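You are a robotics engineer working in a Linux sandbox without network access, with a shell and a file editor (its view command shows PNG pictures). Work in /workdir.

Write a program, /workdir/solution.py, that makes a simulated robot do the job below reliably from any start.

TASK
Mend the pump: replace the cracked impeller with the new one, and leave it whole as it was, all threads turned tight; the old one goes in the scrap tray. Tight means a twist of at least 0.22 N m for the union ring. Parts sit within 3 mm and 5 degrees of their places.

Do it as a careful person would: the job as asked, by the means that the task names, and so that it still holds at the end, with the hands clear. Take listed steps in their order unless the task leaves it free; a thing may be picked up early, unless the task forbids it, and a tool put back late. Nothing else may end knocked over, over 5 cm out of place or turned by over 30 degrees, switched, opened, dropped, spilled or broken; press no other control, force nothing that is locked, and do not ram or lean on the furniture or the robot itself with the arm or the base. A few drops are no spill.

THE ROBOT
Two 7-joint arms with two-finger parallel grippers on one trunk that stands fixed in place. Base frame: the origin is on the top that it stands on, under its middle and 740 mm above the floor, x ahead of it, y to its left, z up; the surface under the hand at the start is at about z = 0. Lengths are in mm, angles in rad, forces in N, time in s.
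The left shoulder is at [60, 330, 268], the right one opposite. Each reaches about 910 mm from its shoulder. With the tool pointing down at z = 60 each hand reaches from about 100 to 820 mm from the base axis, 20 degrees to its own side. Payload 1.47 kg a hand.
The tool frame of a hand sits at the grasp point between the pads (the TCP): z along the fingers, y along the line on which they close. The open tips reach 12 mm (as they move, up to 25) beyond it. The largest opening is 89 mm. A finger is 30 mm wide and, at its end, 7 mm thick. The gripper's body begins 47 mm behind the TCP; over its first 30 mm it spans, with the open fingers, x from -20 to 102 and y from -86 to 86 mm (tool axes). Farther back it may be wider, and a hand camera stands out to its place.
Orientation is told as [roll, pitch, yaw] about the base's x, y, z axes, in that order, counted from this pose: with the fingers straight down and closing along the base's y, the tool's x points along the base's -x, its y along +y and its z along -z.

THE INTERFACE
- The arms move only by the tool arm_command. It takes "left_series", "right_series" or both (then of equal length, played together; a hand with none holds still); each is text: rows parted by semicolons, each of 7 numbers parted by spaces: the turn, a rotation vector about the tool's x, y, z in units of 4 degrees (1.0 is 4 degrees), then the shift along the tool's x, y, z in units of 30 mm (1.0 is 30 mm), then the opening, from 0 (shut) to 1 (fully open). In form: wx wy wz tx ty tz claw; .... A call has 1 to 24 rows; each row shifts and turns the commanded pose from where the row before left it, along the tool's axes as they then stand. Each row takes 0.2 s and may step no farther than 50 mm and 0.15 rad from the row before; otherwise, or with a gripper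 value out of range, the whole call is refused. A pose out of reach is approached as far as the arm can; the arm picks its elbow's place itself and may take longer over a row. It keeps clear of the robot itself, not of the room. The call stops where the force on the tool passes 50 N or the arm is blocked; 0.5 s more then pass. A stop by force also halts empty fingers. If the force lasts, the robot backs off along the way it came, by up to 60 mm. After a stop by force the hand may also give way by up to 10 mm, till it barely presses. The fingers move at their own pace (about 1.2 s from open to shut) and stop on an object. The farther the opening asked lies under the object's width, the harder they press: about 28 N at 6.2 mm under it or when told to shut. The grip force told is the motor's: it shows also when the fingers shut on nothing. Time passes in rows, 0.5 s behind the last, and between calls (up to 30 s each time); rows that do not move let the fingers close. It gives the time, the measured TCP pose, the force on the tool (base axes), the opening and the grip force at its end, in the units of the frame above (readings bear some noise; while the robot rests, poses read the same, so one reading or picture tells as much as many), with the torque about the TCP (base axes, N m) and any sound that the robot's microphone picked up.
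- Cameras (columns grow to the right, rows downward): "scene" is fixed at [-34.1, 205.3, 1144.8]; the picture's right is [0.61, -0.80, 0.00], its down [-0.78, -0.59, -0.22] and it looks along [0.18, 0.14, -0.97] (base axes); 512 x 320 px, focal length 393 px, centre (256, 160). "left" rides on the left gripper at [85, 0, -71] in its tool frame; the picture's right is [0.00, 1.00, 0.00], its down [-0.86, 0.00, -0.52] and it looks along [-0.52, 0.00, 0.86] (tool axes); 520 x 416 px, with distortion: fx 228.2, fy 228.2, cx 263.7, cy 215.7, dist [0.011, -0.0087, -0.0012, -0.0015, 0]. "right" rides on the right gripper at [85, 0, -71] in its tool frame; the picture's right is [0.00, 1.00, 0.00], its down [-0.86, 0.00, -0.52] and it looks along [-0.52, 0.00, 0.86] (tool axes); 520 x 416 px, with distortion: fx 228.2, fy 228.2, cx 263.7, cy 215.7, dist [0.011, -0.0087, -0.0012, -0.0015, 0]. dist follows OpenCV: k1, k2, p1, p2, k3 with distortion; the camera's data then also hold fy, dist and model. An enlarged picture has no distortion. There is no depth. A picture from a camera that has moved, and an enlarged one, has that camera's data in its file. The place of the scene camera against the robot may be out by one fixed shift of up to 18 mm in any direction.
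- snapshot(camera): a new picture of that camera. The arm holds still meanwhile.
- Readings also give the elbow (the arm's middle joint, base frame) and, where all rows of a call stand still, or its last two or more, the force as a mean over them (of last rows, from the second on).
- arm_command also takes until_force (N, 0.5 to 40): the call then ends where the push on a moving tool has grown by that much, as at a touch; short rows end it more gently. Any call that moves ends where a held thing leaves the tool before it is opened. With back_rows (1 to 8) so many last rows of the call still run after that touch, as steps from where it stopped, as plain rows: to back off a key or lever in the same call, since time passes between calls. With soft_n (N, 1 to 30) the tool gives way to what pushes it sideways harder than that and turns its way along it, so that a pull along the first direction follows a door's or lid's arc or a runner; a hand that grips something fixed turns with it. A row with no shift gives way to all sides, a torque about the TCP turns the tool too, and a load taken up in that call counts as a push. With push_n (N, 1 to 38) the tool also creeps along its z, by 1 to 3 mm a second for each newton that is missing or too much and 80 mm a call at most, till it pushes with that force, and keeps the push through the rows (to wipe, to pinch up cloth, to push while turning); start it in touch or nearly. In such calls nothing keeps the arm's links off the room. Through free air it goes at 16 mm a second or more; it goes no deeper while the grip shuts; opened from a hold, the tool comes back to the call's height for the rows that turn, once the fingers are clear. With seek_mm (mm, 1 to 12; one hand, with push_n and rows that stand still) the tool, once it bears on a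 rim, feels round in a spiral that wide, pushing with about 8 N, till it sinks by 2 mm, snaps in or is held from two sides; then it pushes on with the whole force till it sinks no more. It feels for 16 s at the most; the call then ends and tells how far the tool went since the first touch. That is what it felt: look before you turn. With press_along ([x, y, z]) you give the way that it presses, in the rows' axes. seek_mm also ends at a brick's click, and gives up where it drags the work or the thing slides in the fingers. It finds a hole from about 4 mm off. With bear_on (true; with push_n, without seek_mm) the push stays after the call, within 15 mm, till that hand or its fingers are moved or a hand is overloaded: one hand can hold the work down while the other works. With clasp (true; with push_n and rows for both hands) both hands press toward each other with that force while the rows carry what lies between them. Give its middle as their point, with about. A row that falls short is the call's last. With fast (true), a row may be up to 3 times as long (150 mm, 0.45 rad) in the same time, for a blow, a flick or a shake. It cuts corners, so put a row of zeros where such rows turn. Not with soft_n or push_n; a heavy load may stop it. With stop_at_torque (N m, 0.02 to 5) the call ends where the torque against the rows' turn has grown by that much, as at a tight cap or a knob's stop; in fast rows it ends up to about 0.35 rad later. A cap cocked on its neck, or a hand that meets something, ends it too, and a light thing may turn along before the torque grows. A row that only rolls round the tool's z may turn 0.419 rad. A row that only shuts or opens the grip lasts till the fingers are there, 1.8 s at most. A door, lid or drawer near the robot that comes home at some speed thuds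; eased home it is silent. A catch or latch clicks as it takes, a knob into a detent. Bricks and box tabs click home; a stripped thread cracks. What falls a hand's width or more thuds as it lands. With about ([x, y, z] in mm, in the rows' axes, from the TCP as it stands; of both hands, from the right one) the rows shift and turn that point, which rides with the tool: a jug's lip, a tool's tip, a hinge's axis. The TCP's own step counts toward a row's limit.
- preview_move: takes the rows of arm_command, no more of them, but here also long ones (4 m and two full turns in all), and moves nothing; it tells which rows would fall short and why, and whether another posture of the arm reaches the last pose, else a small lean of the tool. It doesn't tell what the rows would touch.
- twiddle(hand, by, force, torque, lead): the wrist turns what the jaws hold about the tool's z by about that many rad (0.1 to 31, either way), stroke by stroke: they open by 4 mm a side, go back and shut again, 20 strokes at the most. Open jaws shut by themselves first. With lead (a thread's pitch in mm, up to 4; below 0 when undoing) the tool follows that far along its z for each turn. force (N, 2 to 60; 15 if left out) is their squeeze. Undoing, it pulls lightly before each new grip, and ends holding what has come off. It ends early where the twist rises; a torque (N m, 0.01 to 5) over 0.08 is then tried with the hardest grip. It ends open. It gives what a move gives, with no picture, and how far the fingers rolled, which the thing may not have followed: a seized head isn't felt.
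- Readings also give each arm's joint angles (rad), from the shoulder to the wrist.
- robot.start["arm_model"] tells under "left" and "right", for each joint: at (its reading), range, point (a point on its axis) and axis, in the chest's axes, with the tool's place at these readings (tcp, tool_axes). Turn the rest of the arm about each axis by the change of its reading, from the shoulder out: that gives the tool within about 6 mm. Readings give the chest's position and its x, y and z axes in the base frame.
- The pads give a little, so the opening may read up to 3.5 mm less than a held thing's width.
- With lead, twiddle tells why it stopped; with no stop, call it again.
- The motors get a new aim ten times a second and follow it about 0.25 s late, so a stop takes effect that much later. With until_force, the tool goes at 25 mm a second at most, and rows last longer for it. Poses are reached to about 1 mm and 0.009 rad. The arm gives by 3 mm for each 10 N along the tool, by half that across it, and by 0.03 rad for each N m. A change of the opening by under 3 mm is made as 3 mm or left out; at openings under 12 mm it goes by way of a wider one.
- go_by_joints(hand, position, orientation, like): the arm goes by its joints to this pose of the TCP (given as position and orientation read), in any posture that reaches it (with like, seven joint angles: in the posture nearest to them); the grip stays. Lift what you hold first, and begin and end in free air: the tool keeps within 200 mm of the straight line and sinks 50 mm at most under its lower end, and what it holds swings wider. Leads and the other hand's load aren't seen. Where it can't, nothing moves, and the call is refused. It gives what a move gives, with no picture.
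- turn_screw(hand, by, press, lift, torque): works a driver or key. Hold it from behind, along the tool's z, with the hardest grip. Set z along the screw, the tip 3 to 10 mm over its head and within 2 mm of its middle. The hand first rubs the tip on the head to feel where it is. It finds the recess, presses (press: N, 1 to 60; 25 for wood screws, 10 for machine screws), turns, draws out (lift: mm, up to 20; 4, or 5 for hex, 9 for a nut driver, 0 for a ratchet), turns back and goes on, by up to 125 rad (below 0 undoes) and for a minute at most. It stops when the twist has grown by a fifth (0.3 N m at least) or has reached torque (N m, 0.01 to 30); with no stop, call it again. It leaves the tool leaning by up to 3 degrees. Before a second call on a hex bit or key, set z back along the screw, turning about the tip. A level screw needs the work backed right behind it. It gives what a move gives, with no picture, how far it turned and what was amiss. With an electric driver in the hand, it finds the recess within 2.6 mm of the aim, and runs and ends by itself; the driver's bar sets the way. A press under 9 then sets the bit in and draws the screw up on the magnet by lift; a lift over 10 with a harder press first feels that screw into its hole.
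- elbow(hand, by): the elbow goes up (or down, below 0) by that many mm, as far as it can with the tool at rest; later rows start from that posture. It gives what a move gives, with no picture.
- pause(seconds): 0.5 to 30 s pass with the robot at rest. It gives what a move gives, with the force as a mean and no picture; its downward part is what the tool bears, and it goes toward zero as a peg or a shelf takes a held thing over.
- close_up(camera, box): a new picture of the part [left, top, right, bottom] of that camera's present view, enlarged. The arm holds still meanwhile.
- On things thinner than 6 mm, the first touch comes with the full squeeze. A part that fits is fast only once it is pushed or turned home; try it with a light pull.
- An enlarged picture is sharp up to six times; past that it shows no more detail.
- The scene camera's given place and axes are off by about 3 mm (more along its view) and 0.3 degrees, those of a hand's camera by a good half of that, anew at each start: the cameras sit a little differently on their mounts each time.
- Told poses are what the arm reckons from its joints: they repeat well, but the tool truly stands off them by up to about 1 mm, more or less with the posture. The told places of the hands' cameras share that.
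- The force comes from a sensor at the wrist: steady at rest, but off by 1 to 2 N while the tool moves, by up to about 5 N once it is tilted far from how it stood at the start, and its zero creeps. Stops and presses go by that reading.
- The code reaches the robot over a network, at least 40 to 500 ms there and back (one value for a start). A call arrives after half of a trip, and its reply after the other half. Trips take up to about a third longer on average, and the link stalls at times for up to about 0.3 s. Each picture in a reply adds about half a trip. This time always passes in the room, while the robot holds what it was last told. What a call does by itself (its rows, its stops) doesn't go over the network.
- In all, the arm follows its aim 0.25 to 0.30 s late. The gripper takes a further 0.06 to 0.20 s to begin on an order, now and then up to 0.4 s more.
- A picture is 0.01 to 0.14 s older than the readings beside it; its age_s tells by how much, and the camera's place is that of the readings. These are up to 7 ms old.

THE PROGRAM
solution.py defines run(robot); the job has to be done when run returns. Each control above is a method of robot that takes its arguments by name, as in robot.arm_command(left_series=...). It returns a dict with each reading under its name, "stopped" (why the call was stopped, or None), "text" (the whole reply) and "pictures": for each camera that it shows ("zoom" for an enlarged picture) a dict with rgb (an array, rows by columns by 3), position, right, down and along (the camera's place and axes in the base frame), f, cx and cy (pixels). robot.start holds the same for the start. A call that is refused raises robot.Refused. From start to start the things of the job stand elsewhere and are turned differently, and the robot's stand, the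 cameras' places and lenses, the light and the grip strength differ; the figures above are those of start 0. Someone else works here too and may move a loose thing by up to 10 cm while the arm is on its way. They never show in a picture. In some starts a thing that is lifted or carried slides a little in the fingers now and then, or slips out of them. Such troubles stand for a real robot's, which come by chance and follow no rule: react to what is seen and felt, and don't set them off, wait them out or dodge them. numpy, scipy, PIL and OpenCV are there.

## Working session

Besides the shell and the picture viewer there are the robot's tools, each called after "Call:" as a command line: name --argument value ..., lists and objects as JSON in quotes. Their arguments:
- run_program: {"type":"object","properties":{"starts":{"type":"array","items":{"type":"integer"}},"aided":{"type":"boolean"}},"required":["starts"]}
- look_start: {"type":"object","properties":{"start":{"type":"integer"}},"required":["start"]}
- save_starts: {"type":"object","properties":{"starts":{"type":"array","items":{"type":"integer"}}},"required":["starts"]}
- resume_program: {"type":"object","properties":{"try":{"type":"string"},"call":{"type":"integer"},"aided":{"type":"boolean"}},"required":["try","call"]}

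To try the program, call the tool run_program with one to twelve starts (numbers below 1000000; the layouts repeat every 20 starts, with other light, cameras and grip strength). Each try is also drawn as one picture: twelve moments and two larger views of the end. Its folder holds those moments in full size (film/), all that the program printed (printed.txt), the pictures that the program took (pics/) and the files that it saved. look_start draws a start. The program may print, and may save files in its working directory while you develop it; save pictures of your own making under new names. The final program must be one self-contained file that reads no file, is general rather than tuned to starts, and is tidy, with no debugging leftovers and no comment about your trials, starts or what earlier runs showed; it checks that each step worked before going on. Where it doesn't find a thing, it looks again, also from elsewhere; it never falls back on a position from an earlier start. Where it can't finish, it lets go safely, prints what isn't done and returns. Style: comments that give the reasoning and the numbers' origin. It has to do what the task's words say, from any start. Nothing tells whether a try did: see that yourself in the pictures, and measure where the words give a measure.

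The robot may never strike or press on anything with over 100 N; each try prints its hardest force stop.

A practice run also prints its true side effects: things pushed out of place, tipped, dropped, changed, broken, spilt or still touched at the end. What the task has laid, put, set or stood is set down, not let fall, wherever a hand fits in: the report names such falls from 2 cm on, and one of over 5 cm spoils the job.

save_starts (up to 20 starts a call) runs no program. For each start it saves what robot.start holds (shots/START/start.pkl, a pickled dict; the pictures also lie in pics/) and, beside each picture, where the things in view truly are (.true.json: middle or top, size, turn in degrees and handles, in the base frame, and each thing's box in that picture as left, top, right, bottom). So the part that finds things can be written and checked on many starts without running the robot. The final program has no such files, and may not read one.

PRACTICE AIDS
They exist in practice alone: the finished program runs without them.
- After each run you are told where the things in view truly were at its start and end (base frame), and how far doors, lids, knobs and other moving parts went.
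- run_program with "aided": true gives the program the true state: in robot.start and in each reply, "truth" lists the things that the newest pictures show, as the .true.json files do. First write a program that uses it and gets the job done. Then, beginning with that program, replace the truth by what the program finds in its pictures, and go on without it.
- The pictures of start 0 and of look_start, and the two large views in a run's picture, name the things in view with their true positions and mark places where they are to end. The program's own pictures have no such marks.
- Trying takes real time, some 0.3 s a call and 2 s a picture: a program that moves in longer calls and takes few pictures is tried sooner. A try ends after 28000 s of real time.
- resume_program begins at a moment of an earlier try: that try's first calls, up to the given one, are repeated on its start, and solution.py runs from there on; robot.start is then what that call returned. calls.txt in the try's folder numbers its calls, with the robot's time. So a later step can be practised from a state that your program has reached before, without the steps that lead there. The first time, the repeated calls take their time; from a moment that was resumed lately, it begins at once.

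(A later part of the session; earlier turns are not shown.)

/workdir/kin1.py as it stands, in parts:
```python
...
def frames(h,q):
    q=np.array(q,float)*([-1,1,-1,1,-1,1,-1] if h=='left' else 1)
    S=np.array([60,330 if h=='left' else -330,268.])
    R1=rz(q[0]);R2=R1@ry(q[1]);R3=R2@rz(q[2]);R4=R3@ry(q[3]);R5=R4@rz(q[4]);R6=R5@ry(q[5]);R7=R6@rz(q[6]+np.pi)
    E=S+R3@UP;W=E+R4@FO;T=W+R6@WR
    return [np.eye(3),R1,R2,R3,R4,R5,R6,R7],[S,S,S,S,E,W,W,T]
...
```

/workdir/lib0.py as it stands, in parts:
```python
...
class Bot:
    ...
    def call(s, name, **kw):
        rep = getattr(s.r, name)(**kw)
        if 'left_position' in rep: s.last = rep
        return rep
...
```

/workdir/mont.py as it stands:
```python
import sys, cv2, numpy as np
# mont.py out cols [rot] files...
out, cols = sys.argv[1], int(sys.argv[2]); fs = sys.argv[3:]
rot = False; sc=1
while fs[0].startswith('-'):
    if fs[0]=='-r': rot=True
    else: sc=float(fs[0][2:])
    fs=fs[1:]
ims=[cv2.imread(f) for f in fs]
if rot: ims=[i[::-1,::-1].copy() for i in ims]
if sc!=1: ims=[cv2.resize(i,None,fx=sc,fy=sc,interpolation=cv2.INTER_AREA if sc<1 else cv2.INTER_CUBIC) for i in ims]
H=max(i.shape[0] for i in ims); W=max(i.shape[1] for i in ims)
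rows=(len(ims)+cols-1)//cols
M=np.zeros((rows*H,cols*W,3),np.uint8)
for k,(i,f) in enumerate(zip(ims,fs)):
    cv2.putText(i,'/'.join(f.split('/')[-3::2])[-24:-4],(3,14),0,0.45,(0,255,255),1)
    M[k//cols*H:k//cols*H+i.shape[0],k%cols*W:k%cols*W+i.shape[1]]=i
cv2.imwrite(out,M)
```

Call:
run_program --starts '[0,1,2,3,4,5,6,7,8,9]' --aided true

```text
start 0: the program ran to its end; ended at 8 s after 9 calls; force stops 0; side effects: none; picture: runs/011_start0/film.png
truly, at the start (base frame, mm): new impeller middle [235.0, 33.0, 24.0], turned -63.0 degrees; pump cover middle [340.0, 150.0, 133.0], turned -90.0 degrees; union ring middle [340.0, 150.0, 111.0], turned -90.0 degrees; scrap top [55.0, 610.0, 4.0], turned -91.0 degrees; leaflet middle [601.0, 59.0, 133.0], turned -108.0 degrees
truly, at the end (base frame, mm): new impeller middle [235.0, 33.0, 24.0], turned -63.0 degrees; pump cover middle [340.0, 150.0, 133.0], turned -90.0 degrees; union ring middle [340.0, 150.0, 111.0], turned -90.0 degrees; scrap top [55.0, 610.0, 4.0], turned -91.0 degrees; leaflet middle [601.0, 59.0, 133.0], turned -108.0 degrees
6.7 None -1.84 2.452 ['stopped', 'text', 'taken', 'truth']

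start 1: the program ran to its end; ended at 8 s after 9 calls; force stops 0; side effects: none; picture: runs/011_start1/film.png
truly, at the start (base frame, mm): new impeller middle [105.0, 12.0, 24.0], turned 66.0 degrees; pump cover middle [113.0, -99.0, 133.0], turned 135.0 degrees; union ring middle [113.0, -99.0, 111.0], turned 135.0 degrees; scrap top [640.0, -223.0, 4.0], turned 134.0 degrees; scrap tray middle [640.0, -223.0, 12.0], turned 134.0 degrees
truly, at the end (base frame, mm): new impeller middle [105.0, 12.0, 24.0], turned 66.0 degrees; pump cover middle [113.0, -99.0, 133.0], turned 135.0 degrees; union ring middle [113.0, -99.0, 111.0], turned 135.0 degrees; scrap top [640.0, -223.0, 4.0], turned 134.0 degrees; scrap tray middle [640.0, -223.0, 12.0], turned 134.0 degrees
7.4 stopped in row 4 (right hand): the arm was blocked (forearm on something outside); the commanded pose is now the measured one 2.29 -1.524 ['stopped', 'text', 'taken', 'truth']

start 2: the program ran to its end; ended at 6 s after 9 calls; force stops 0; side effects: none; picture: runs/011_start2/film.png
truly, at the start (base frame, mm): new impeller middle [163.0, 258.0, 24.0], turned -104.0 degrees; pump cover middle [110.0, 150.0, 133.0], turned 90.0 degrees; union ring middle [110.0, 150.0, 111.0], turned 90.0 degrees; scrap top [395.0, -310.0, 4.0], turned 89.0 degrees
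truly, at the end (base frame, mm): new impeller middle [163.0, 258.0, 24.0], turned -104.0 degrees; pump cover middle [110.0, 150.0, 133.0], turned 90.0 degrees; union ring middle [110.0, 150.0, 111.0], turned 90.0 degrees; scrap top [395.0, -310.0, 4.0], turned 89.0 degrees
5.7 None -1.73 2.414 ['stopped', 'text', 'taken', 'truth']

start 3: the program ran to its end; ended at 6 s after 9 calls; force stops 0; side effects: none; picture: runs/011_start3/film.png
truly, at the start (base frame, mm): new impeller middle [394.0, -24.0, 24.0], turned 93.0 degrees; pump cover middle [340.0, 100.0, 133.0], turned -90.0 degrees; union ring middle [340.0, 100.0, 111.0], turned -90.0 degrees; scrap top [55.0, 560.0, 4.0], turned -91.0 degrees
truly, at the end (base frame, mm): new impeller middle [394.0, -24.0, 24.0], turned 93.0 degrees; pump cover middle [340.0, 100.0, 133.0], turned -90.0 degrees; union ring middle [340.0, 100.0, 111.0], turned -90.0 degrees; scrap top [55.0, 560.0, 4.0], turned -91.0 degrees
5.5 None -2.0 2.491 ['stopped', 'text', 'taken', 'truth']

start 4: the program ran to its end; ended at 7 s after 9 calls; force stops 0; side effects: none; picture: runs/011_start4/film.png
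truly, at the start (base frame, mm): new impeller middle [172.0, 267.0, 24.0], turned 60.0 degrees; pump cover middle [260.0, 300.0, 133.0], turned 90.0 degrees; union ring middle [260.0, 300.0, 111.0], turned 90.0 degrees; scrap top [545.0, -160.0, 4.0], turned 89.0 degrees
truly, at the end (base frame, mm): new impeller middle [172.0, 267.0, 24.0], turned 60.0 degrees; pump cover middle [260.0, 300.0, 133.0], turned 90.0 degrees; union ring middle [260.0, 300.0, 111.0], turned 90.0 degrees; scrap top [545.0, -160.0, 4.0], turned 89.0 degrees
5.9 None -1.963 2.506 ['stopped', 'text', 'taken', 'truth']

start 5: the program ran to its end; ended at 9 s after 9 calls; force stops 0; side effects: none; picture: runs/011_start5/film.png
truly, at the start (base frame, mm): new impeller middle [363.0, -20.0, 24.0], turned 130.0 degrees; pump cover middle [340.0, 100.0, 133.0], turned -90.0 degrees; union ring middle [340.0, 100.0, 111.0], turned -90.0 degrees; leaflet middle [558.0, -187.0, 133.0], turned -90.0 degrees
truly, at the end (base frame, mm): new impeller middle [363.0, -20.0, 24.0], turned 130.0 degrees; pump cover middle [340.0, 100.0, 133.0], turned -90.0 degrees; union ring middle [340.0, 100.0, 111.0], turned -90.0 degrees; scrap top [55.0, 560.0, 4.0], turned -91.0 degrees; leaflet middle [558.0, -187.0, 133.0], turned -90.0 degrees
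7.9 None -1.845 2.367 ['stopped', 'text', 'taken', 'truth']

start 6: the program ran to its end; ended at 5 s after 9 calls; force stops 0; side effects: none; picture: runs/011_start6/film.png
truly, at the start (base frame, mm): new impeller middle [66.0, 67.0, 24.0], turned -27.0 degrees; pump cover middle [113.0, -99.0, 133.0], turned 135.0 degrees; union ring middle [113.0, -99.0, 111.0], turned 135.0 degrees; scrap top [640.0, -222.0, 4.0], turned 134.0 degrees; scrap tray middle [640.0, -222.0, 12.0], turned 134.0 degrees
truly, at the end (base frame, mm): new impeller middle [66.0, 67.0, 24.0], turned -27.0 degrees; pump cover middle [113.0, -99.0, 133.0], turned 135.0 degrees; union ring middle [113.0, -99.0, 111.0], turned 135.0 degrees; scrap top [640.0, -222.0, 4.0], turned 134.0 degrees; scrap tray middle [640.0, -222.0, 12.0], turned 134.0 degrees
5.0 None 2.428 -1.798 ['stopped', 'text', 'taken', 'truth']

start 7: the program ran to its end; ended at 9 s after 9 calls; force stops 0; side effects: none; picture: runs/011_start7/film.png
truly, at the start (base frame, mm): new impeller middle [140.0, -76.0, 24.0], turned -44.0 degrees; pump cover middle [290.0, 50.0, 133.0], turned -90.0 degrees; union ring middle [290.0, 50.0, 111.0], turned -90.0 degrees; scrap top [5.0, 510.0, 4.0], turned -91.0 degrees; leaflet middle [535.0, -128.0, 133.0], turned -105.0 degrees
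truly, at the end (base frame, mm): new impeller middle [140.0, -76.0, 24.0], turned -44.0 degrees; pump cover middle [290.0, 50.0, 133.0], turned -90.0 degrees; union ring middle [290.0, 50.0, 111.0], turned -90.0 degrees; scrap top [5.0, 510.0, 4.0], turned -91.0 degrees; leaflet middle [535.0, -128.0, 133.0], turned -105.0 degrees
7.4 None -1.724 2.421 ['stopped', 'text', 'taken', 'truth']

start 8: the program ran to its end; ended at 7 s after 9 calls; force stops 0; side effects: none; picture: runs/011_start8/film.png
truly, at the start (base frame, mm): new impeller middle [138.0, 224.0, 24.0], turned -130.0 degrees; pump cover middle [10.0, 150.0, 133.0], turned 90.0 degrees; union ring middle [10.0, 150.0, 111.0], turned 90.0 degrees; scrap top [295.0, -310.0, 4.0], turned 89.0 degrees
truly, at the end (base frame, mm): new impeller middle [138.0, 224.0, 24.0], turned -130.0 degrees; pump cover middle [10.0, 150.0, 133.0], turned 90.0 degrees; union ring middle [10.0, 150.0, 111.0], turned 90.0 degrees; scrap top [295.0, -310.0, 4.0], turned 89.0 degrees
6.2 None -1.321 2.548 ['stopped', 'text', 'taken', 'truth']

start 9: the program ran to its end; ended at 5 s after 9 calls; force stops 0; side effects: none; picture: runs/011_start9/film.png
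truly, at the start (base frame, mm): new impeller middle [235.0, -154.0, 24.0], turned -92.0 degrees; pump cover middle [290.0, 50.0, 133.0], turned -90.0 degrees; union ring middle [290.0, 50.0, 111.0], turned -90.0 degrees; scrap top [5.0, 510.0, 4.0], turned -91.0 degrees; leaflet middle [473.0, -163.0, 133.0], turned -96.0 degrees
truly, at the end (base frame, mm): new impeller middle [235.0, -154.0, 24.0], turned -92.0 degrees; pump cover middle [290.0, 50.0, 133.0], turned -90.0 degrees; union ring middle [290.0, 50.0, 111.0], turned -90.0 degrees; scrap top [5.0, 510.0, 4.0], turned -91.0 degrees; leaflet middle [473.0, -163.0, 133.0], turned -96.0 degrees
4.8 None 1.63 2.365 ['stopped', 'text', 'taken', 'truth']
```

```bash
cd /workdir; python3 - <<'E'
import pickle
for s in (1,8,9):
  d=pickle.load(open(f'runs/011_start{s}/survey.pkl','rb'))
  for c,p,r in d['views']:
    if c==('right' if s==1 else 'left'): print(s,r[c+'_joint angles'],r[c+'_elbow'],r[c+'_orientation'])
E
python3 mont.py pics/a.png 2 runs/011_start1/film/00* runs/011_start1/film/11*
```

```text
1 [-0.937, -0.679, 0.297, 2.103, 0.187, 1.693, 2.463] [-13.0, -204.0, 528.0] [0.0, 0.0, 0.0]
1 [-0.494, -0.632, 0.031, 2.107, 0.019, 1.669, 1.101] [-53.9, -267.0, 534.8] [0.0, -0.002, 1.574]
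1 [-0.068, -0.658, -0.225, 2.105, -0.138, 1.682, -0.265] [-79.1, -332.1, 530.8] [0.0, -0.002, -3.14]
1 [0.262, -0.726, -0.41, 2.096, -0.271, 1.724, -1.524] [-88.0, -391.0, 519.2] [-0.002, 0.0, -1.71]
8 [-0.724, -0.717, 0.253, 2.133, 0.168, 1.709, 2.632] [-46.9, 218.0, 522.1] [0.0, 0.0, 0.0]
8 [-0.272, -0.682, -0.007, 2.136, -0.003, 1.688, 1.288] [-79.1, 292.0, 529.1] [0.0, -0.002, -1.574]
8 [0.19, -0.723, -0.271, 2.131, -0.18, 1.714, -0.047] [-90.1, 373.0, 521.1] [0.0, -0.002, 3.136]
8 [0.689, -0.869, -0.501, 2.112, -0.386, 1.813, -1.321] [-73.8, 473.2, 492.1] [-0.002, 0.002, 1.567]
9 [1.457, -0.958, -0.717, 1.937, -0.62, 1.946, -2.412] [68.9, 549.1, 469.0] [0.0, -0.002, -0.005]
9 [1.004, -0.696, -0.607, 1.974, -0.387, 1.758, -1.129] [1.8, 477.2, 520.0] [0.0, -0.005, 1.573]
9 [0.567, -0.562, -0.377, 1.99, -0.202, 1.679, 0.22] [-26.0, 408.0, 542.1] [-0.004, 0.0, 3.14]
9 [0.183, -0.515, -0.131, 1.998, -0.065, 1.653, 1.63] [-36.0, 355.0, 549.1] [0.002, 0.002, -1.576]
```

View /workdir/pics/a.png

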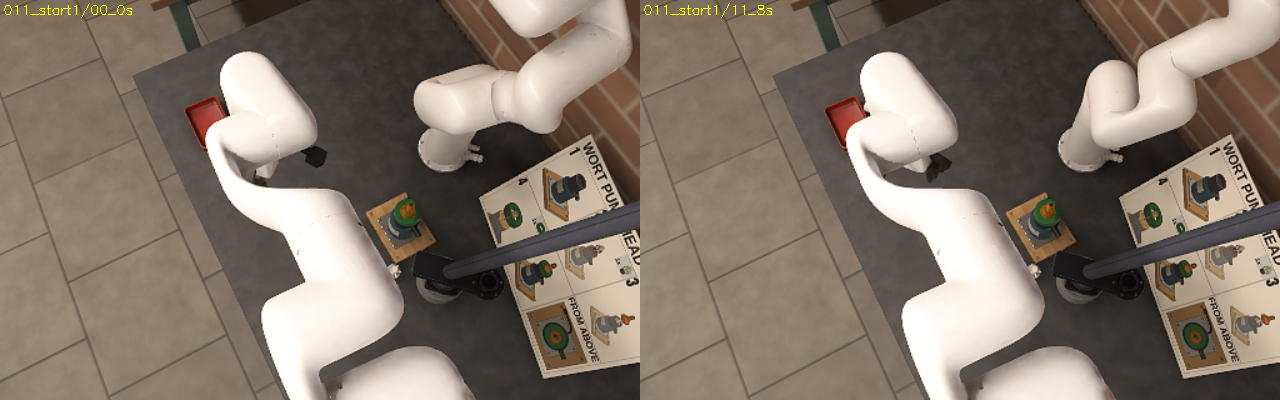

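```bash
cd /workdir; python3 - <<'E'
import numpy as np, pickle
from kin1 import *
np.set_printoptions(precision=3,suppress=True)
def jac(h,q):
    R,O=frames(h,q); sg=np.array([-1,1,-1,1,-1,1,-1]) if h=='left' else np.ones(7)
    ax=np.array([R[i+1][:,2 if i%2==0 else 1]*sg[i] for i in range(7)]); pt=np.array(O[1:8])
    return np.vstack([np.cross(ax,O[7]-pt).T,ax.T])
for s,h in ((1,'right'),(8,'left'),(9,'left'),(0,'right')):
    d=pickle.load(open(f'runs/011_start{s}/survey.pkl','rb')); Q=[r[h+'_joint angles'] for c,p,r in d['views'] if c==h]
    q=np.array(Q[0]); sg=np.sign([r[h+'_orientation'][2] for c,p,r in d['views'] if c==h][1])
    for k in (1,2):
        for i in range(50): q=q+np.linalg.pinv(jac(h,q))@np.array([0,0,0,0,0,sg*np.pi/100])
        print(s,q,np.array(Q[k]))
E
cat lib0.py > solution.py; cat >> solution.py <<'E'
import pickle
def run(robot):
    b = Bot(robot); views=[(c,p,robot.start) for c,p in robot.start['pictures'].items()]
    truth={t['name']:t for t in robot.start['truth']}
    for h in ('left','right'):
        q=np.array(robot.start[h+'_joint angles']); sg=-np.sign(q[6]); p=robot.start[h+'_position']
        for k in (1,2,3):
            q1=q.copy(); q1[6]+=sg*k*np.pi/2; yaw=sg*k*np.pi/2*(1 if h=='left' else -1)
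            rep=b.call('go_by_joints',hand=h,position=p,orientation=[0,0,(yaw+np.pi)%(2*np.pi)-np.pi],like=list(q1))
            r=b.call('snapshot',camera=h); views.append((h,r['pictures'][h],rep)); truth.update({t['name']:t for t in r['truth']})
        print(rep['time'],rep['stopped'],np.round(np.array(rep[h+'_joint angles'])-q1,2))
    pickle.dump(dict(views=[(c,p,{k:v for k,v in r.items() if k!='pictures'}) for c,p,r in views],truth=truth),open('survey.pkl','wb'))
E
```

```text
1 [-0.502 -0.633  0.038  2.108  0.023  1.667  1.103] [-0.494 -0.632  0.031  2.107  0.019  1.669  1.101]
1 [-0.075 -0.656 -0.221  2.105 -0.136  1.68  -0.265] [-0.068 -0.658 -0.225  2.105 -0.138  1.682 -0.265]
8 [-0.266 -0.68  -0.009  2.138 -0.007  1.686  1.296] [-0.272 -0.682 -0.007  2.136 -0.003  1.688  1.288]
8 [ 0.193 -0.724 -0.272  2.134 -0.182  1.71  -0.04 ] [ 0.19  -0.723 -0.271  2.131 -0.18   1.714 -0.047]
9 [ 1.012 -0.698 -0.612  1.972 -0.389  1.759 -1.133] [ 1.004 -0.696 -0.607  1.974 -0.387  1.758 -1.129]
9 [ 0.589 -0.559 -0.395  1.986 -0.205  1.682  0.222] [ 0.567 -0.562 -0.377  1.99  -0.202  1.679  0.22 ]
0 [ 0.911  0.145 -0.024  1.468  0.004  1.529 -0.684] [ 0.881  0.147  0.009  1.466 -0.003  1.531 -0.677]
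0 [ 0.989  0.145 -0.112  1.468  0.016  1.529  0.878] [ 0.934  0.147 -0.052  1.466  0.009  1.531  0.883]
```

Call:
run_program --starts '[1,10,11,12,13,14,15,16,17,18,19]' --aided true

```text
start 1: the program ran to its end; ended at 19 s after 12 calls; force stops 0; side effects: none; picture: runs/012_start1/film.png
truly, at the start (base frame, mm): new impeller middle [105.0, 12.0, 24.0], turned 66.0 degrees; pump cover middle [113.0, -99.0, 133.0], turned 135.0 degrees; union ring middle [113.0, -99.0, 111.0], turned 135.0 degrees; scrap top [640.0, -223.0, 4.0], turned 134.0 degrees; scrap tray middle [640.0, -223.0, 12.0], turned 134.0 degrees
truly, at the end (base frame, mm): new impeller middle [105.0, 12.0, 24.0], turned 66.0 degrees; pump cover middle [113.0, -99.0, 133.0], turned 135.0 degrees; union ring middle [113.0, -99.0, 111.0], turned 135.0 degrees; scrap top [640.0, -223.0, 4.0], turned 134.0 degrees; scrap tray middle [640.0, -223.0, 12.0], turned 134.0 degrees
8.9 None [ 0.03 -0.   -0.03  0.    0.   -0.   -0.  ]
18.3 None [ 0.08  0.01 -0.05  0.   -0.03 -0.01  0.04]

start 10: the program ran to its end; ended at 18 s after 12 calls; force stops 0; side effects: none; picture: runs/012_start10/film.png
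truly, at the start (base frame, mm): new impeller middle [441.0, 156.0, 24.0], turned 7.0 degrees; pump cover middle [340.0, 100.0, 133.0], turned -90.0 degrees; union ring middle [340.0, 100.0, 111.0], turned -90.0 degrees; scrap top [55.0, 560.0, 4.0], turned -91.0 degrees; leaflet middle [627.0, -114.0, 133.0], turned -93.0 degrees
truly, at the end (base frame, mm): new impeller middle [441.0, 156.0, 24.0], turned 7.0 degrees; pump cover middle [340.0, 100.0, 133.0], turned -90.0 degrees; union ring middle [340.0, 100.0, 111.0], turned -90.0 degrees; scrap top [55.0, 560.0, 4.0], turned -91.0 degrees; leaflet middle [627.0, -114.0, 133.0], turned -93.0 degrees
8.8 None [ 0.04  0.01 -0.03  0.   -0.02 -0.    0.02]
18.0 None [ 0.02  0.   -0.02  0.    0.   -0.    0.  ]

start 11: the program ran to its end; ended at 16 s after 12 calls; force stops 0; side effects: none; picture: runs/012_start11/film.png
truly, at the start (base frame, mm): new impeller middle [290.0, -103.0, 24.0], turned -141.0 degrees; pump cover middle [290.0, 150.0, 133.0], turned -90.0 degrees; union ring middle [290.0, 150.0, 111.0], turned -90.0 degrees; scrap top [5.0, 610.0, 4.0], turned -91.0 degrees; leaflet middle [533.0, -106.0, 133.0], turned -88.0 degrees
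truly, at the end (base frame, mm): new impeller middle [290.0, -103.0, 24.0], turned -141.0 degrees; pump cover middle [290.0, 150.0, 133.0], turned -90.0 degrees; union ring middle [290.0, 150.0, 111.0], turned -90.0 degrees; scrap top [5.0, 610.0, 4.0], turned -91.0 degrees; leaflet middle [533.0, -106.0, 133.0], turned -88.0 degrees
7.9 None [-0.03 -0.01  0.01  0.    0.01  0.   -0.02]
15.9 None [ 0.03 -0.   -0.04  0.    0.   -0.    0.  ]

start 12: the program ran to its end; ended at 21 s after 12 calls; force stops 0; side effects: none; picture: runs/012_start12/film.png
truly, at the start (base frame, mm): new impeller middle [313.0, 430.0, 24.0], turned -3.0 degrees; pump cover middle [160.0, 200.0, 133.0], turned 90.0 degrees; union ring middle [160.0, 200.0, 111.0], turned 90.0 degrees; scrap top [445.0, -260.0, 4.0], turned 89.0 degrees
truly, at the end (base frame, mm): new impeller middle [313.0, 430.0, 24.0], turned -3.0 degrees; pump cover middle [160.0, 200.0, 133.0], turned 90.0 degrees; union ring middle [160.0, 200.0, 111.0], turned 90.0 degrees; scrap top [445.0, -260.0, 4.0], turned 89.0 degrees
9.7 None [ 0.07  0.01 -0.06  0.   -0.02 -0.01  0.02]
20.2 None [-0.21 -0.01  0.19  0.01  0.01 -0.01 -0.01]

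start 13: the program ran to its end; ended at 20 s after 12 calls; force stops 0; side effects: none; picture: runs/012_start13/film.png
truly, at the start (base frame, mm): new impeller middle [90.0, 119.0, 24.0], turned -81.0 degrees; pump cover middle [113.0, -99.0, 133.0], turned 135.0 degrees; union ring middle [113.0, -99.0, 111.0], turned 135.0 degrees; scrap top [640.0, -222.0, 4.0], turned 134.0 degrees
truly, at the end (base frame, mm): new impeller middle [90.0, 119.0, 24.0], turned -81.0 degrees; pump cover middle [113.0, -99.0, 133.0], turned 135.0 degrees; union ring middle [113.0, -99.0, 111.0], turned 135.0 degrees; scrap top [640.0, -222.0, 4.0], turned 134.0 degrees
9.2 None [-0.04 -0.    0.03  0.    0.   -0.   -0.  ]
18.9 None [ 0.1   0.05 -0.06 -0.01 -0.04 -0.    0.04]

start 14: the program ran to its end; ended at 16 s after 12 calls; force stops 0; side effects: none; picture: runs/012_start14/film.png
truly, at the start (base frame, mm): new impeller middle [222.0, 108.0, 24.0], turned -2.0 degrees; pump cover middle [290.0, 50.0, 133.0], turned -90.0 degrees; union ring middle [290.0, 50.0, 111.0], turned -90.0 degrees; scrap top [5.0, 510.0, 4.0], turned -91.0 degrees; leaflet middle [502.0, -109.0, 133.0], turned -90.0 degrees
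truly, at the end (base frame, mm): new impeller middle [222.0, 108.0, 24.0], turned -2.0 degrees; pump cover middle [290.0, 50.0, 133.0], turned -90.0 degrees; union ring middle [290.0, 50.0, 111.0], turned -90.0 degrees; scrap top [5.0, 510.0, 4.0], turned -91.0 degrees; leaflet middle [502.0, -109.0, 133.0], turned -90.0 degrees
8.0 None [ 0.01  0.   -0.01  0.   -0.   -0.    0.  ]
16.3 None [-0.19 -0.01  0.18  0.01  0.01 -0.   -0.01]

start 15: the program ran to its end; ended at 17 s after 12 calls; force stops 0; side effects: none; picture: runs/012_start15/film.png
truly, at the start (base frame, mm): new impeller middle [186.0, -143.0, 24.0], turned -148.0 degrees; pump cover middle [113.0, -170.0, 133.0], turned 135.0 degrees; union ring middle [113.0, -170.0, 111.0], turned 135.0 degrees; scrap top [640.0, -293.0, 4.0], turned 134.0 degrees
truly, at the end (base frame, mm): new impeller middle [186.0, -143.0, 24.0], turned -148.0 degrees; pump cover middle [113.0, -170.0, 133.0], turned 135.0 degrees; union ring middle [113.0, -170.0, 111.0], turned 135.0 degrees; scrap top [640.0, -293.0, 4.0], turned 134.0 degrees
8.3 None [-0.2  -0.01  0.19  0.01  0.01 -0.   -0.01]
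16.9 None [ 0.08  0.01 -0.06  0.   -0.03 -0.    0.03]

start 16: the program ran to its end; ended at 16 s after 12 calls; force stops 0; side effects: none; picture: runs/012_start16/film.png
truly, at the start (base frame, mm): new impeller middle [228.0, -160.0, 24.0], turned 52.0 degrees; pump cover middle [340.0, 100.0, 133.0], turned -90.0 degrees; union ring middle [340.0, 100.0, 111.0], turned -90.0 degrees; scrap top [55.0, 560.0, 4.0], turned -91.0 degrees
truly, at the end (base frame, mm): new impeller middle [228.0, -160.0, 24.0], turned 52.0 degrees; pump cover middle [340.0, 100.0, 133.0], turned -90.0 degrees; union ring middle [340.0, 100.0, 111.0], turned -90.0 degrees; scrap top [55.0, 560.0, 4.0], turned -91.0 degrees
8.0 None [-0.01 -0.    0.01 -0.    0.    0.   -0.  ]
16.2 None [-0.21 -0.01  0.2   0.    0.02 -0.   -0.01]

start 17: the program ran to its end; ended at 21 s after 12 calls; force stops 0; side effects: none; picture: runs/012_start17/film.png
truly, at the start (base frame, mm): new impeller middle [336.0, -45.0, 24.0], turned 46.0 degrees; pump cover middle [340.0, 50.0, 133.0], turned -90.0 degrees; union ring middle [340.0, 50.0, 111.0], turned -90.0 degrees; scrap top [55.0, 510.0, 4.0], turned -91.0 degrees; leaflet middle [576.0, -76.0, 133.0], turned -88.0 degrees
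truly, at the end (base frame, mm): new impeller middle [336.0, -45.0, 24.0], turned 46.0 degrees; pump cover middle [340.0, 50.0, 133.0], turned -90.0 degrees; union ring middle [340.0, 50.0, 111.0], turned -90.0 degrees; scrap top [55.0, 510.0, 4.0], turned -91.0 degrees; leaflet middle [576.0, -76.0, 133.0], turned -88.0 degrees
9.8 None [ 0.04  0.   -0.03  0.   -0.01  0.    0.01]
20.4 None [-0.1 -0.   0.1  0.   0.  -0.  -0. ]

start 18: the program ran to its end; ended at 17 s after 12 calls; force stops 0; side effects: none; picture: runs/012_start18/film.png
truly, at the start (base frame, mm): new impeller middle [404.0, -38.0, 24.0], turned -24.0 degrees; pump cover middle [340.0, 50.0, 133.0], turned -90.0 degrees; union ring middle [340.0, 50.0, 111.0], turned -90.0 degrees; scrap top [55.0, 510.0, 4.0], turned -91.0 degrees; leaflet middle [574.0, -46.0, 133.0], turned -84.0 degrees
truly, at the end (base frame, mm): new impeller middle [404.0, -38.0, 24.0], turned -24.0 degrees; pump cover middle [340.0, 50.0, 133.0], turned -90.0 degrees; union ring middle [340.0, 50.0, 111.0], turned -90.0 degrees; scrap top [55.0, 510.0, 4.0], turned -91.0 degrees; leaflet middle [574.0, -46.0, 133.0], turned -84.0 degrees
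8.2 None [ 0.07 -0.02 -0.03 -0.   -0.03  0.02  0.04]
16.7 None [ 0.05 -0.   -0.05  0.    0.   -0.   -0.01]

start 19: the program ran to its end; ended at 20 s after 12 calls; force stops 0; side effects: none; picture: runs/012_start19/film.png
truly, at the start (base frame, mm): new impeller middle [270.0, 135.0, 24.0], turned -173.0 degrees; pump cover middle [340.0, 100.0, 133.0], turned -90.0 degrees; union ring middle [340.0, 100.0, 111.0], turned -90.0 degrees; scrap top [55.0, 560.0, 4.0], turned -91.0 degrees; leaflet middle [572.0, -10.0, 133.0], turned -100.0 degrees
truly, at the end (base frame, mm): new impeller middle [270.0, 135.0, 24.0], turned -173.0 degrees; pump cover middle [340.0, 100.0, 133.0], turned -90.0 degrees; union ring middle [340.0, 100.0, 111.0], turned -90.0 degrees; scrap top [55.0, 560.0, 4.0], turned -91.0 degrees; leaflet middle [572.0, -10.0, 133.0], turned -100.0 degrees
9.2 None [ 0.08  0.01 -0.05  0.   -0.03 -0.01  0.03]
19.0 None [-0.04 -0.    0.03  0.    0.   -0.   -0.  ]
```

```bash
cd /workdir; mkdir -p data; for s in 0 2 3 4 5 6 7 8 9; do cp runs/011_start$s/survey.pkl data/sv$s.pkl; done; for s in 1 10 11 12 13 14 15 16 17 18 19; do cp runs/012_start$s/survey.pkl data/sv$s.pkl; done
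python3 - <<'E'
import pickle,cv2,numpy as np
rows=[]
for s in (8,15,13,9):
    d=pickle.load(open(f'data/sv{s}.pkl','rb')); v=[p['rgb'][:,:,::-1] for c,p,r in d['views'] if c!='scene']
    v=[cv2.resize(x,None,fx=.75,fy=.75,interpolation=cv2.INTER_AREA) for x in v]
    if s in (8,15): rows+= [np.hstack(v[:4]),np.hstack(v[4:])]
cv2.imwrite('pics/a.png',np.vstack(rows))
for s in range(20):
    d=pickle.load(open(f'data/sv{s}.pkl','rb')); print(s,list(d['truth'].keys())[3:], [d['views'][i][1]['f'] for i in (1,2)], end='; ')
E
```

```text
0 ['scrap', 'leaflet'] [228.2, 228.2]; 1 ['scrap', 'scrap tray'] [228.2, 228.2]; 2 ['scrap'] [228.2, 228.2]; 3 ['scrap'] [228.2, 228.2]; 4 ['scrap'] [228.2, 228.2]; 5 ['leaflet', 'scrap'] [228.2, 228.2]; 6 ['scrap', 'scrap tray'] [228.2, 228.2]; 7 ['scrap', 'leaflet'] [228.2, 228.2]; 8 ['scrap'] [228.2, 228.2]; 9 ['scrap', 'leaflet'] [228.2, 228.2]; 10 ['scrap', 'leaflet'] [228.2, 228.2]; 11 ['scrap', 'leaflet'] [228.2, 228.2]; 12 ['scrap'] [228.2, 228.2]; 13 ['scrap'] [228.2, 228.2]; 14 ['scrap', 'leaflet'] [228.2, 228.2]; 15 ['scrap'] [228.2, 228.2]; 16 ['scrap'] [228.2, 228.2]; 17 ['scrap', 'leaflet'] [228.2, 228.2]; 18 ['scrap', 'leaflet'] [228.2, 228.2]; 19 ['scrap', 'leaflet'] [228.2, 228.2]; 
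```

View /workdir/pics/a.png

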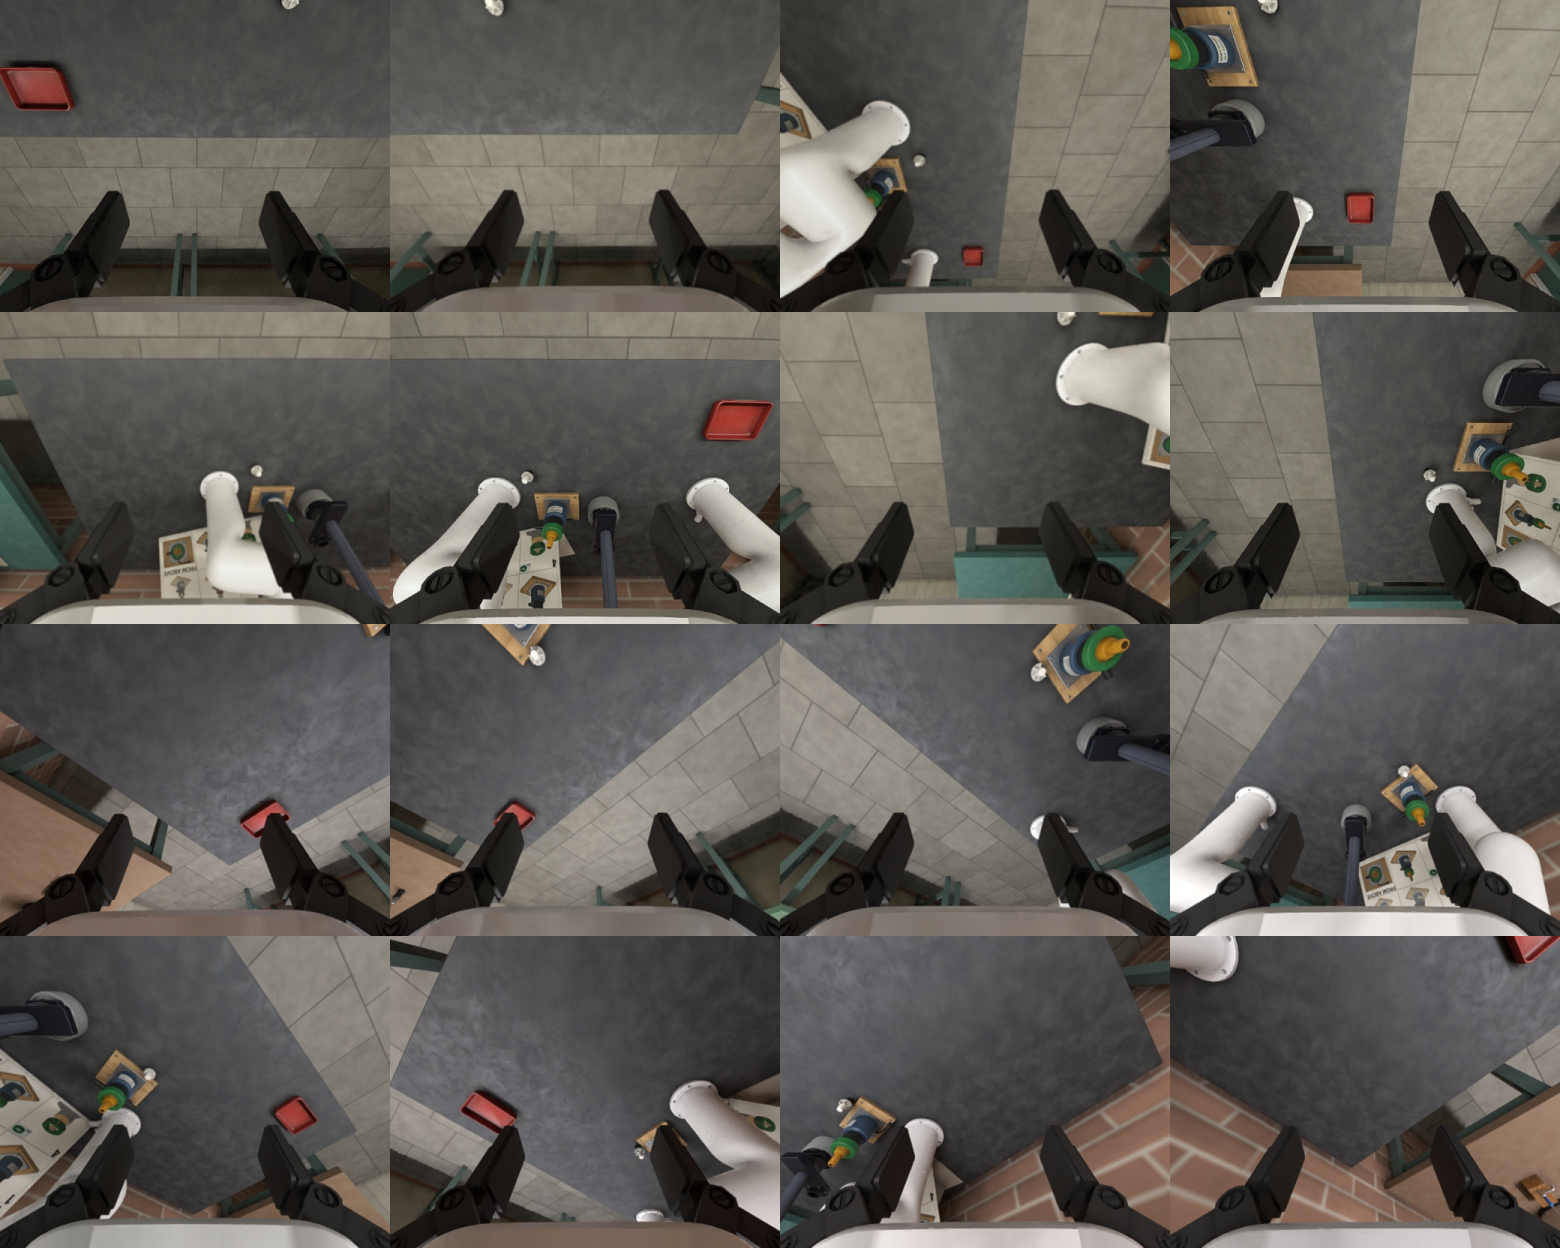

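```bash
cd /workdir; cat > stats.py <<'E'
import pickle,cv2,numpy as np
from lib0 import proj
np.set_printoptions(precision=2,suppress=True,linewidth=200)
print({tuple(sorted(p.keys())) for s in range(20) for c,p,r in pickle.load(open(f'data/sv{s}.pkl','rb'))['views']})
for s in range(0,20,2):
    d=pickle.load(open(f'data/sv{s}.pkl','rb')); out={}
    for c,p,r in d['views']:
        g=np.mgrid[100:400:10,-300:300:10].reshape(2,-1).T; P=np.c_[g,np.zeros(len(g))]
        v=P-p['position']; z=v@p['along']; u=p['cx']+p['f']*(v@p['right'])/z; w=p['cy']+p['f']*(v@p['down'])/z
        H,W=p['rgb'].shape[:2]; ok=(z>0)&(u>0)&(u<W-1)&(w>0)&(w<(H-1 if c=='scene' else 245))
        if ok.sum()<200: continue
        px=p['rgb'][w[ok].astype(int),u[ok].astype(int)].astype(float); px=px[px.mean(1)<140]
        out.setdefault(c,[]).append('%d/%.2f/%.2f'%(np.median(px[:,1]),np.median(px[:,0]/(px[:,1]+.1)),np.median(px[:,2]/(px[:,1]+.1))))
    print(s,{k[0]:' '.join(v) for k,v in out.items()})
E
python3 stats.py
```

```text
{('age_s', 'along', 'cx', 'cy', 'dist', 'down', 'f', 'fy', 'model', 'position', 'rgb', 'right'), ('age_s', 'along', 'cx', 'cy', 'down', 'f', 'position', 'rgb', 'right')}
0 {'s': '47/1.08/0.90', 'r': '47/1.04/0.93 58/1.03/0.93 59/1.03/0.93 57/1.03/0.93', 'l': '68/1.03/0.96 62/1.03/0.96 58/1.03/0.96'}
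2 {'s': '89/0.98/1.05', 'r': '95/0.97/1.05 89/0.97/1.05 94/0.97/1.05 85/0.97/1.05', 'l': '88/1.00/1.05 85/1.00/1.05 74/1.00/1.05'}
4 {'s': '61/1.06/0.96', 'r': '74/1.04/0.96 77/1.04/0.96 65/1.04/0.96 70/1.04/0.96', 'l': '65/1.07/0.95 68/1.07/0.93 63/1.08/0.94'}
6 {'s': '76/1.04/0.98', 'r': '113/0.98/1.02 86/0.99/1.02 114/0.98/1.02', 'l': '107/0.99/1.01 101/0.99/1.01 96/0.99/1.01 95/0.99/1.01'}
8 {'s': '96/1.05/0.95', 'r': '75/1.00/0.97 85/0.99/0.97 78/1.00/0.97 76/1.00/0.97', 'l': '89/1.00/0.97 77/1.00/0.96 80/1.00/0.97 85/1.00/0.97'}
10 {'s': '44/1.05/0.94', 'r': '62/1.04/0.95 63/1.04/0.95 63/1.03/0.95 60/1.04/0.95', 'l': '70/1.09/0.92 78/1.08/0.93 83/1.08/0.93 70/1.08/0.93'}
12 {'s': '90/0.99/1.01', 'r': '121/0.98/1.01 112/0.98/1.02 85/0.98/1.01 99/0.98/1.01', 'l': '114/1.10/0.96 98/1.09/0.96'}
14 {'s': '50/1.00/1.02', 'r': '62/1.04/0.96 62/1.04/0.96 60/1.04/0.96 65/1.04/0.96', 'l': '77/1.00/1.02 94/1.00/1.02 84/1.00/1.02 83/1.00/1.02'}
16 {'s': '50/1.08/0.90', 'r': '71/1.13/0.90 75/1.13/0.90 68/1.13/0.90 72/1.13/0.90', 'l': '70/1.10/0.86 69/1.10/0.87 78/1.09/0.87'}
18 {'s': '49/1.00/0.98', 'r': '71/1.06/0.95 70/1.06/0.95 71/1.06/0.96 67/1.05/0.96', 'l': '64/1.03/0.97 70/1.02/0.97 71/1.03/0.97 68/1.03/0.97'}
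```

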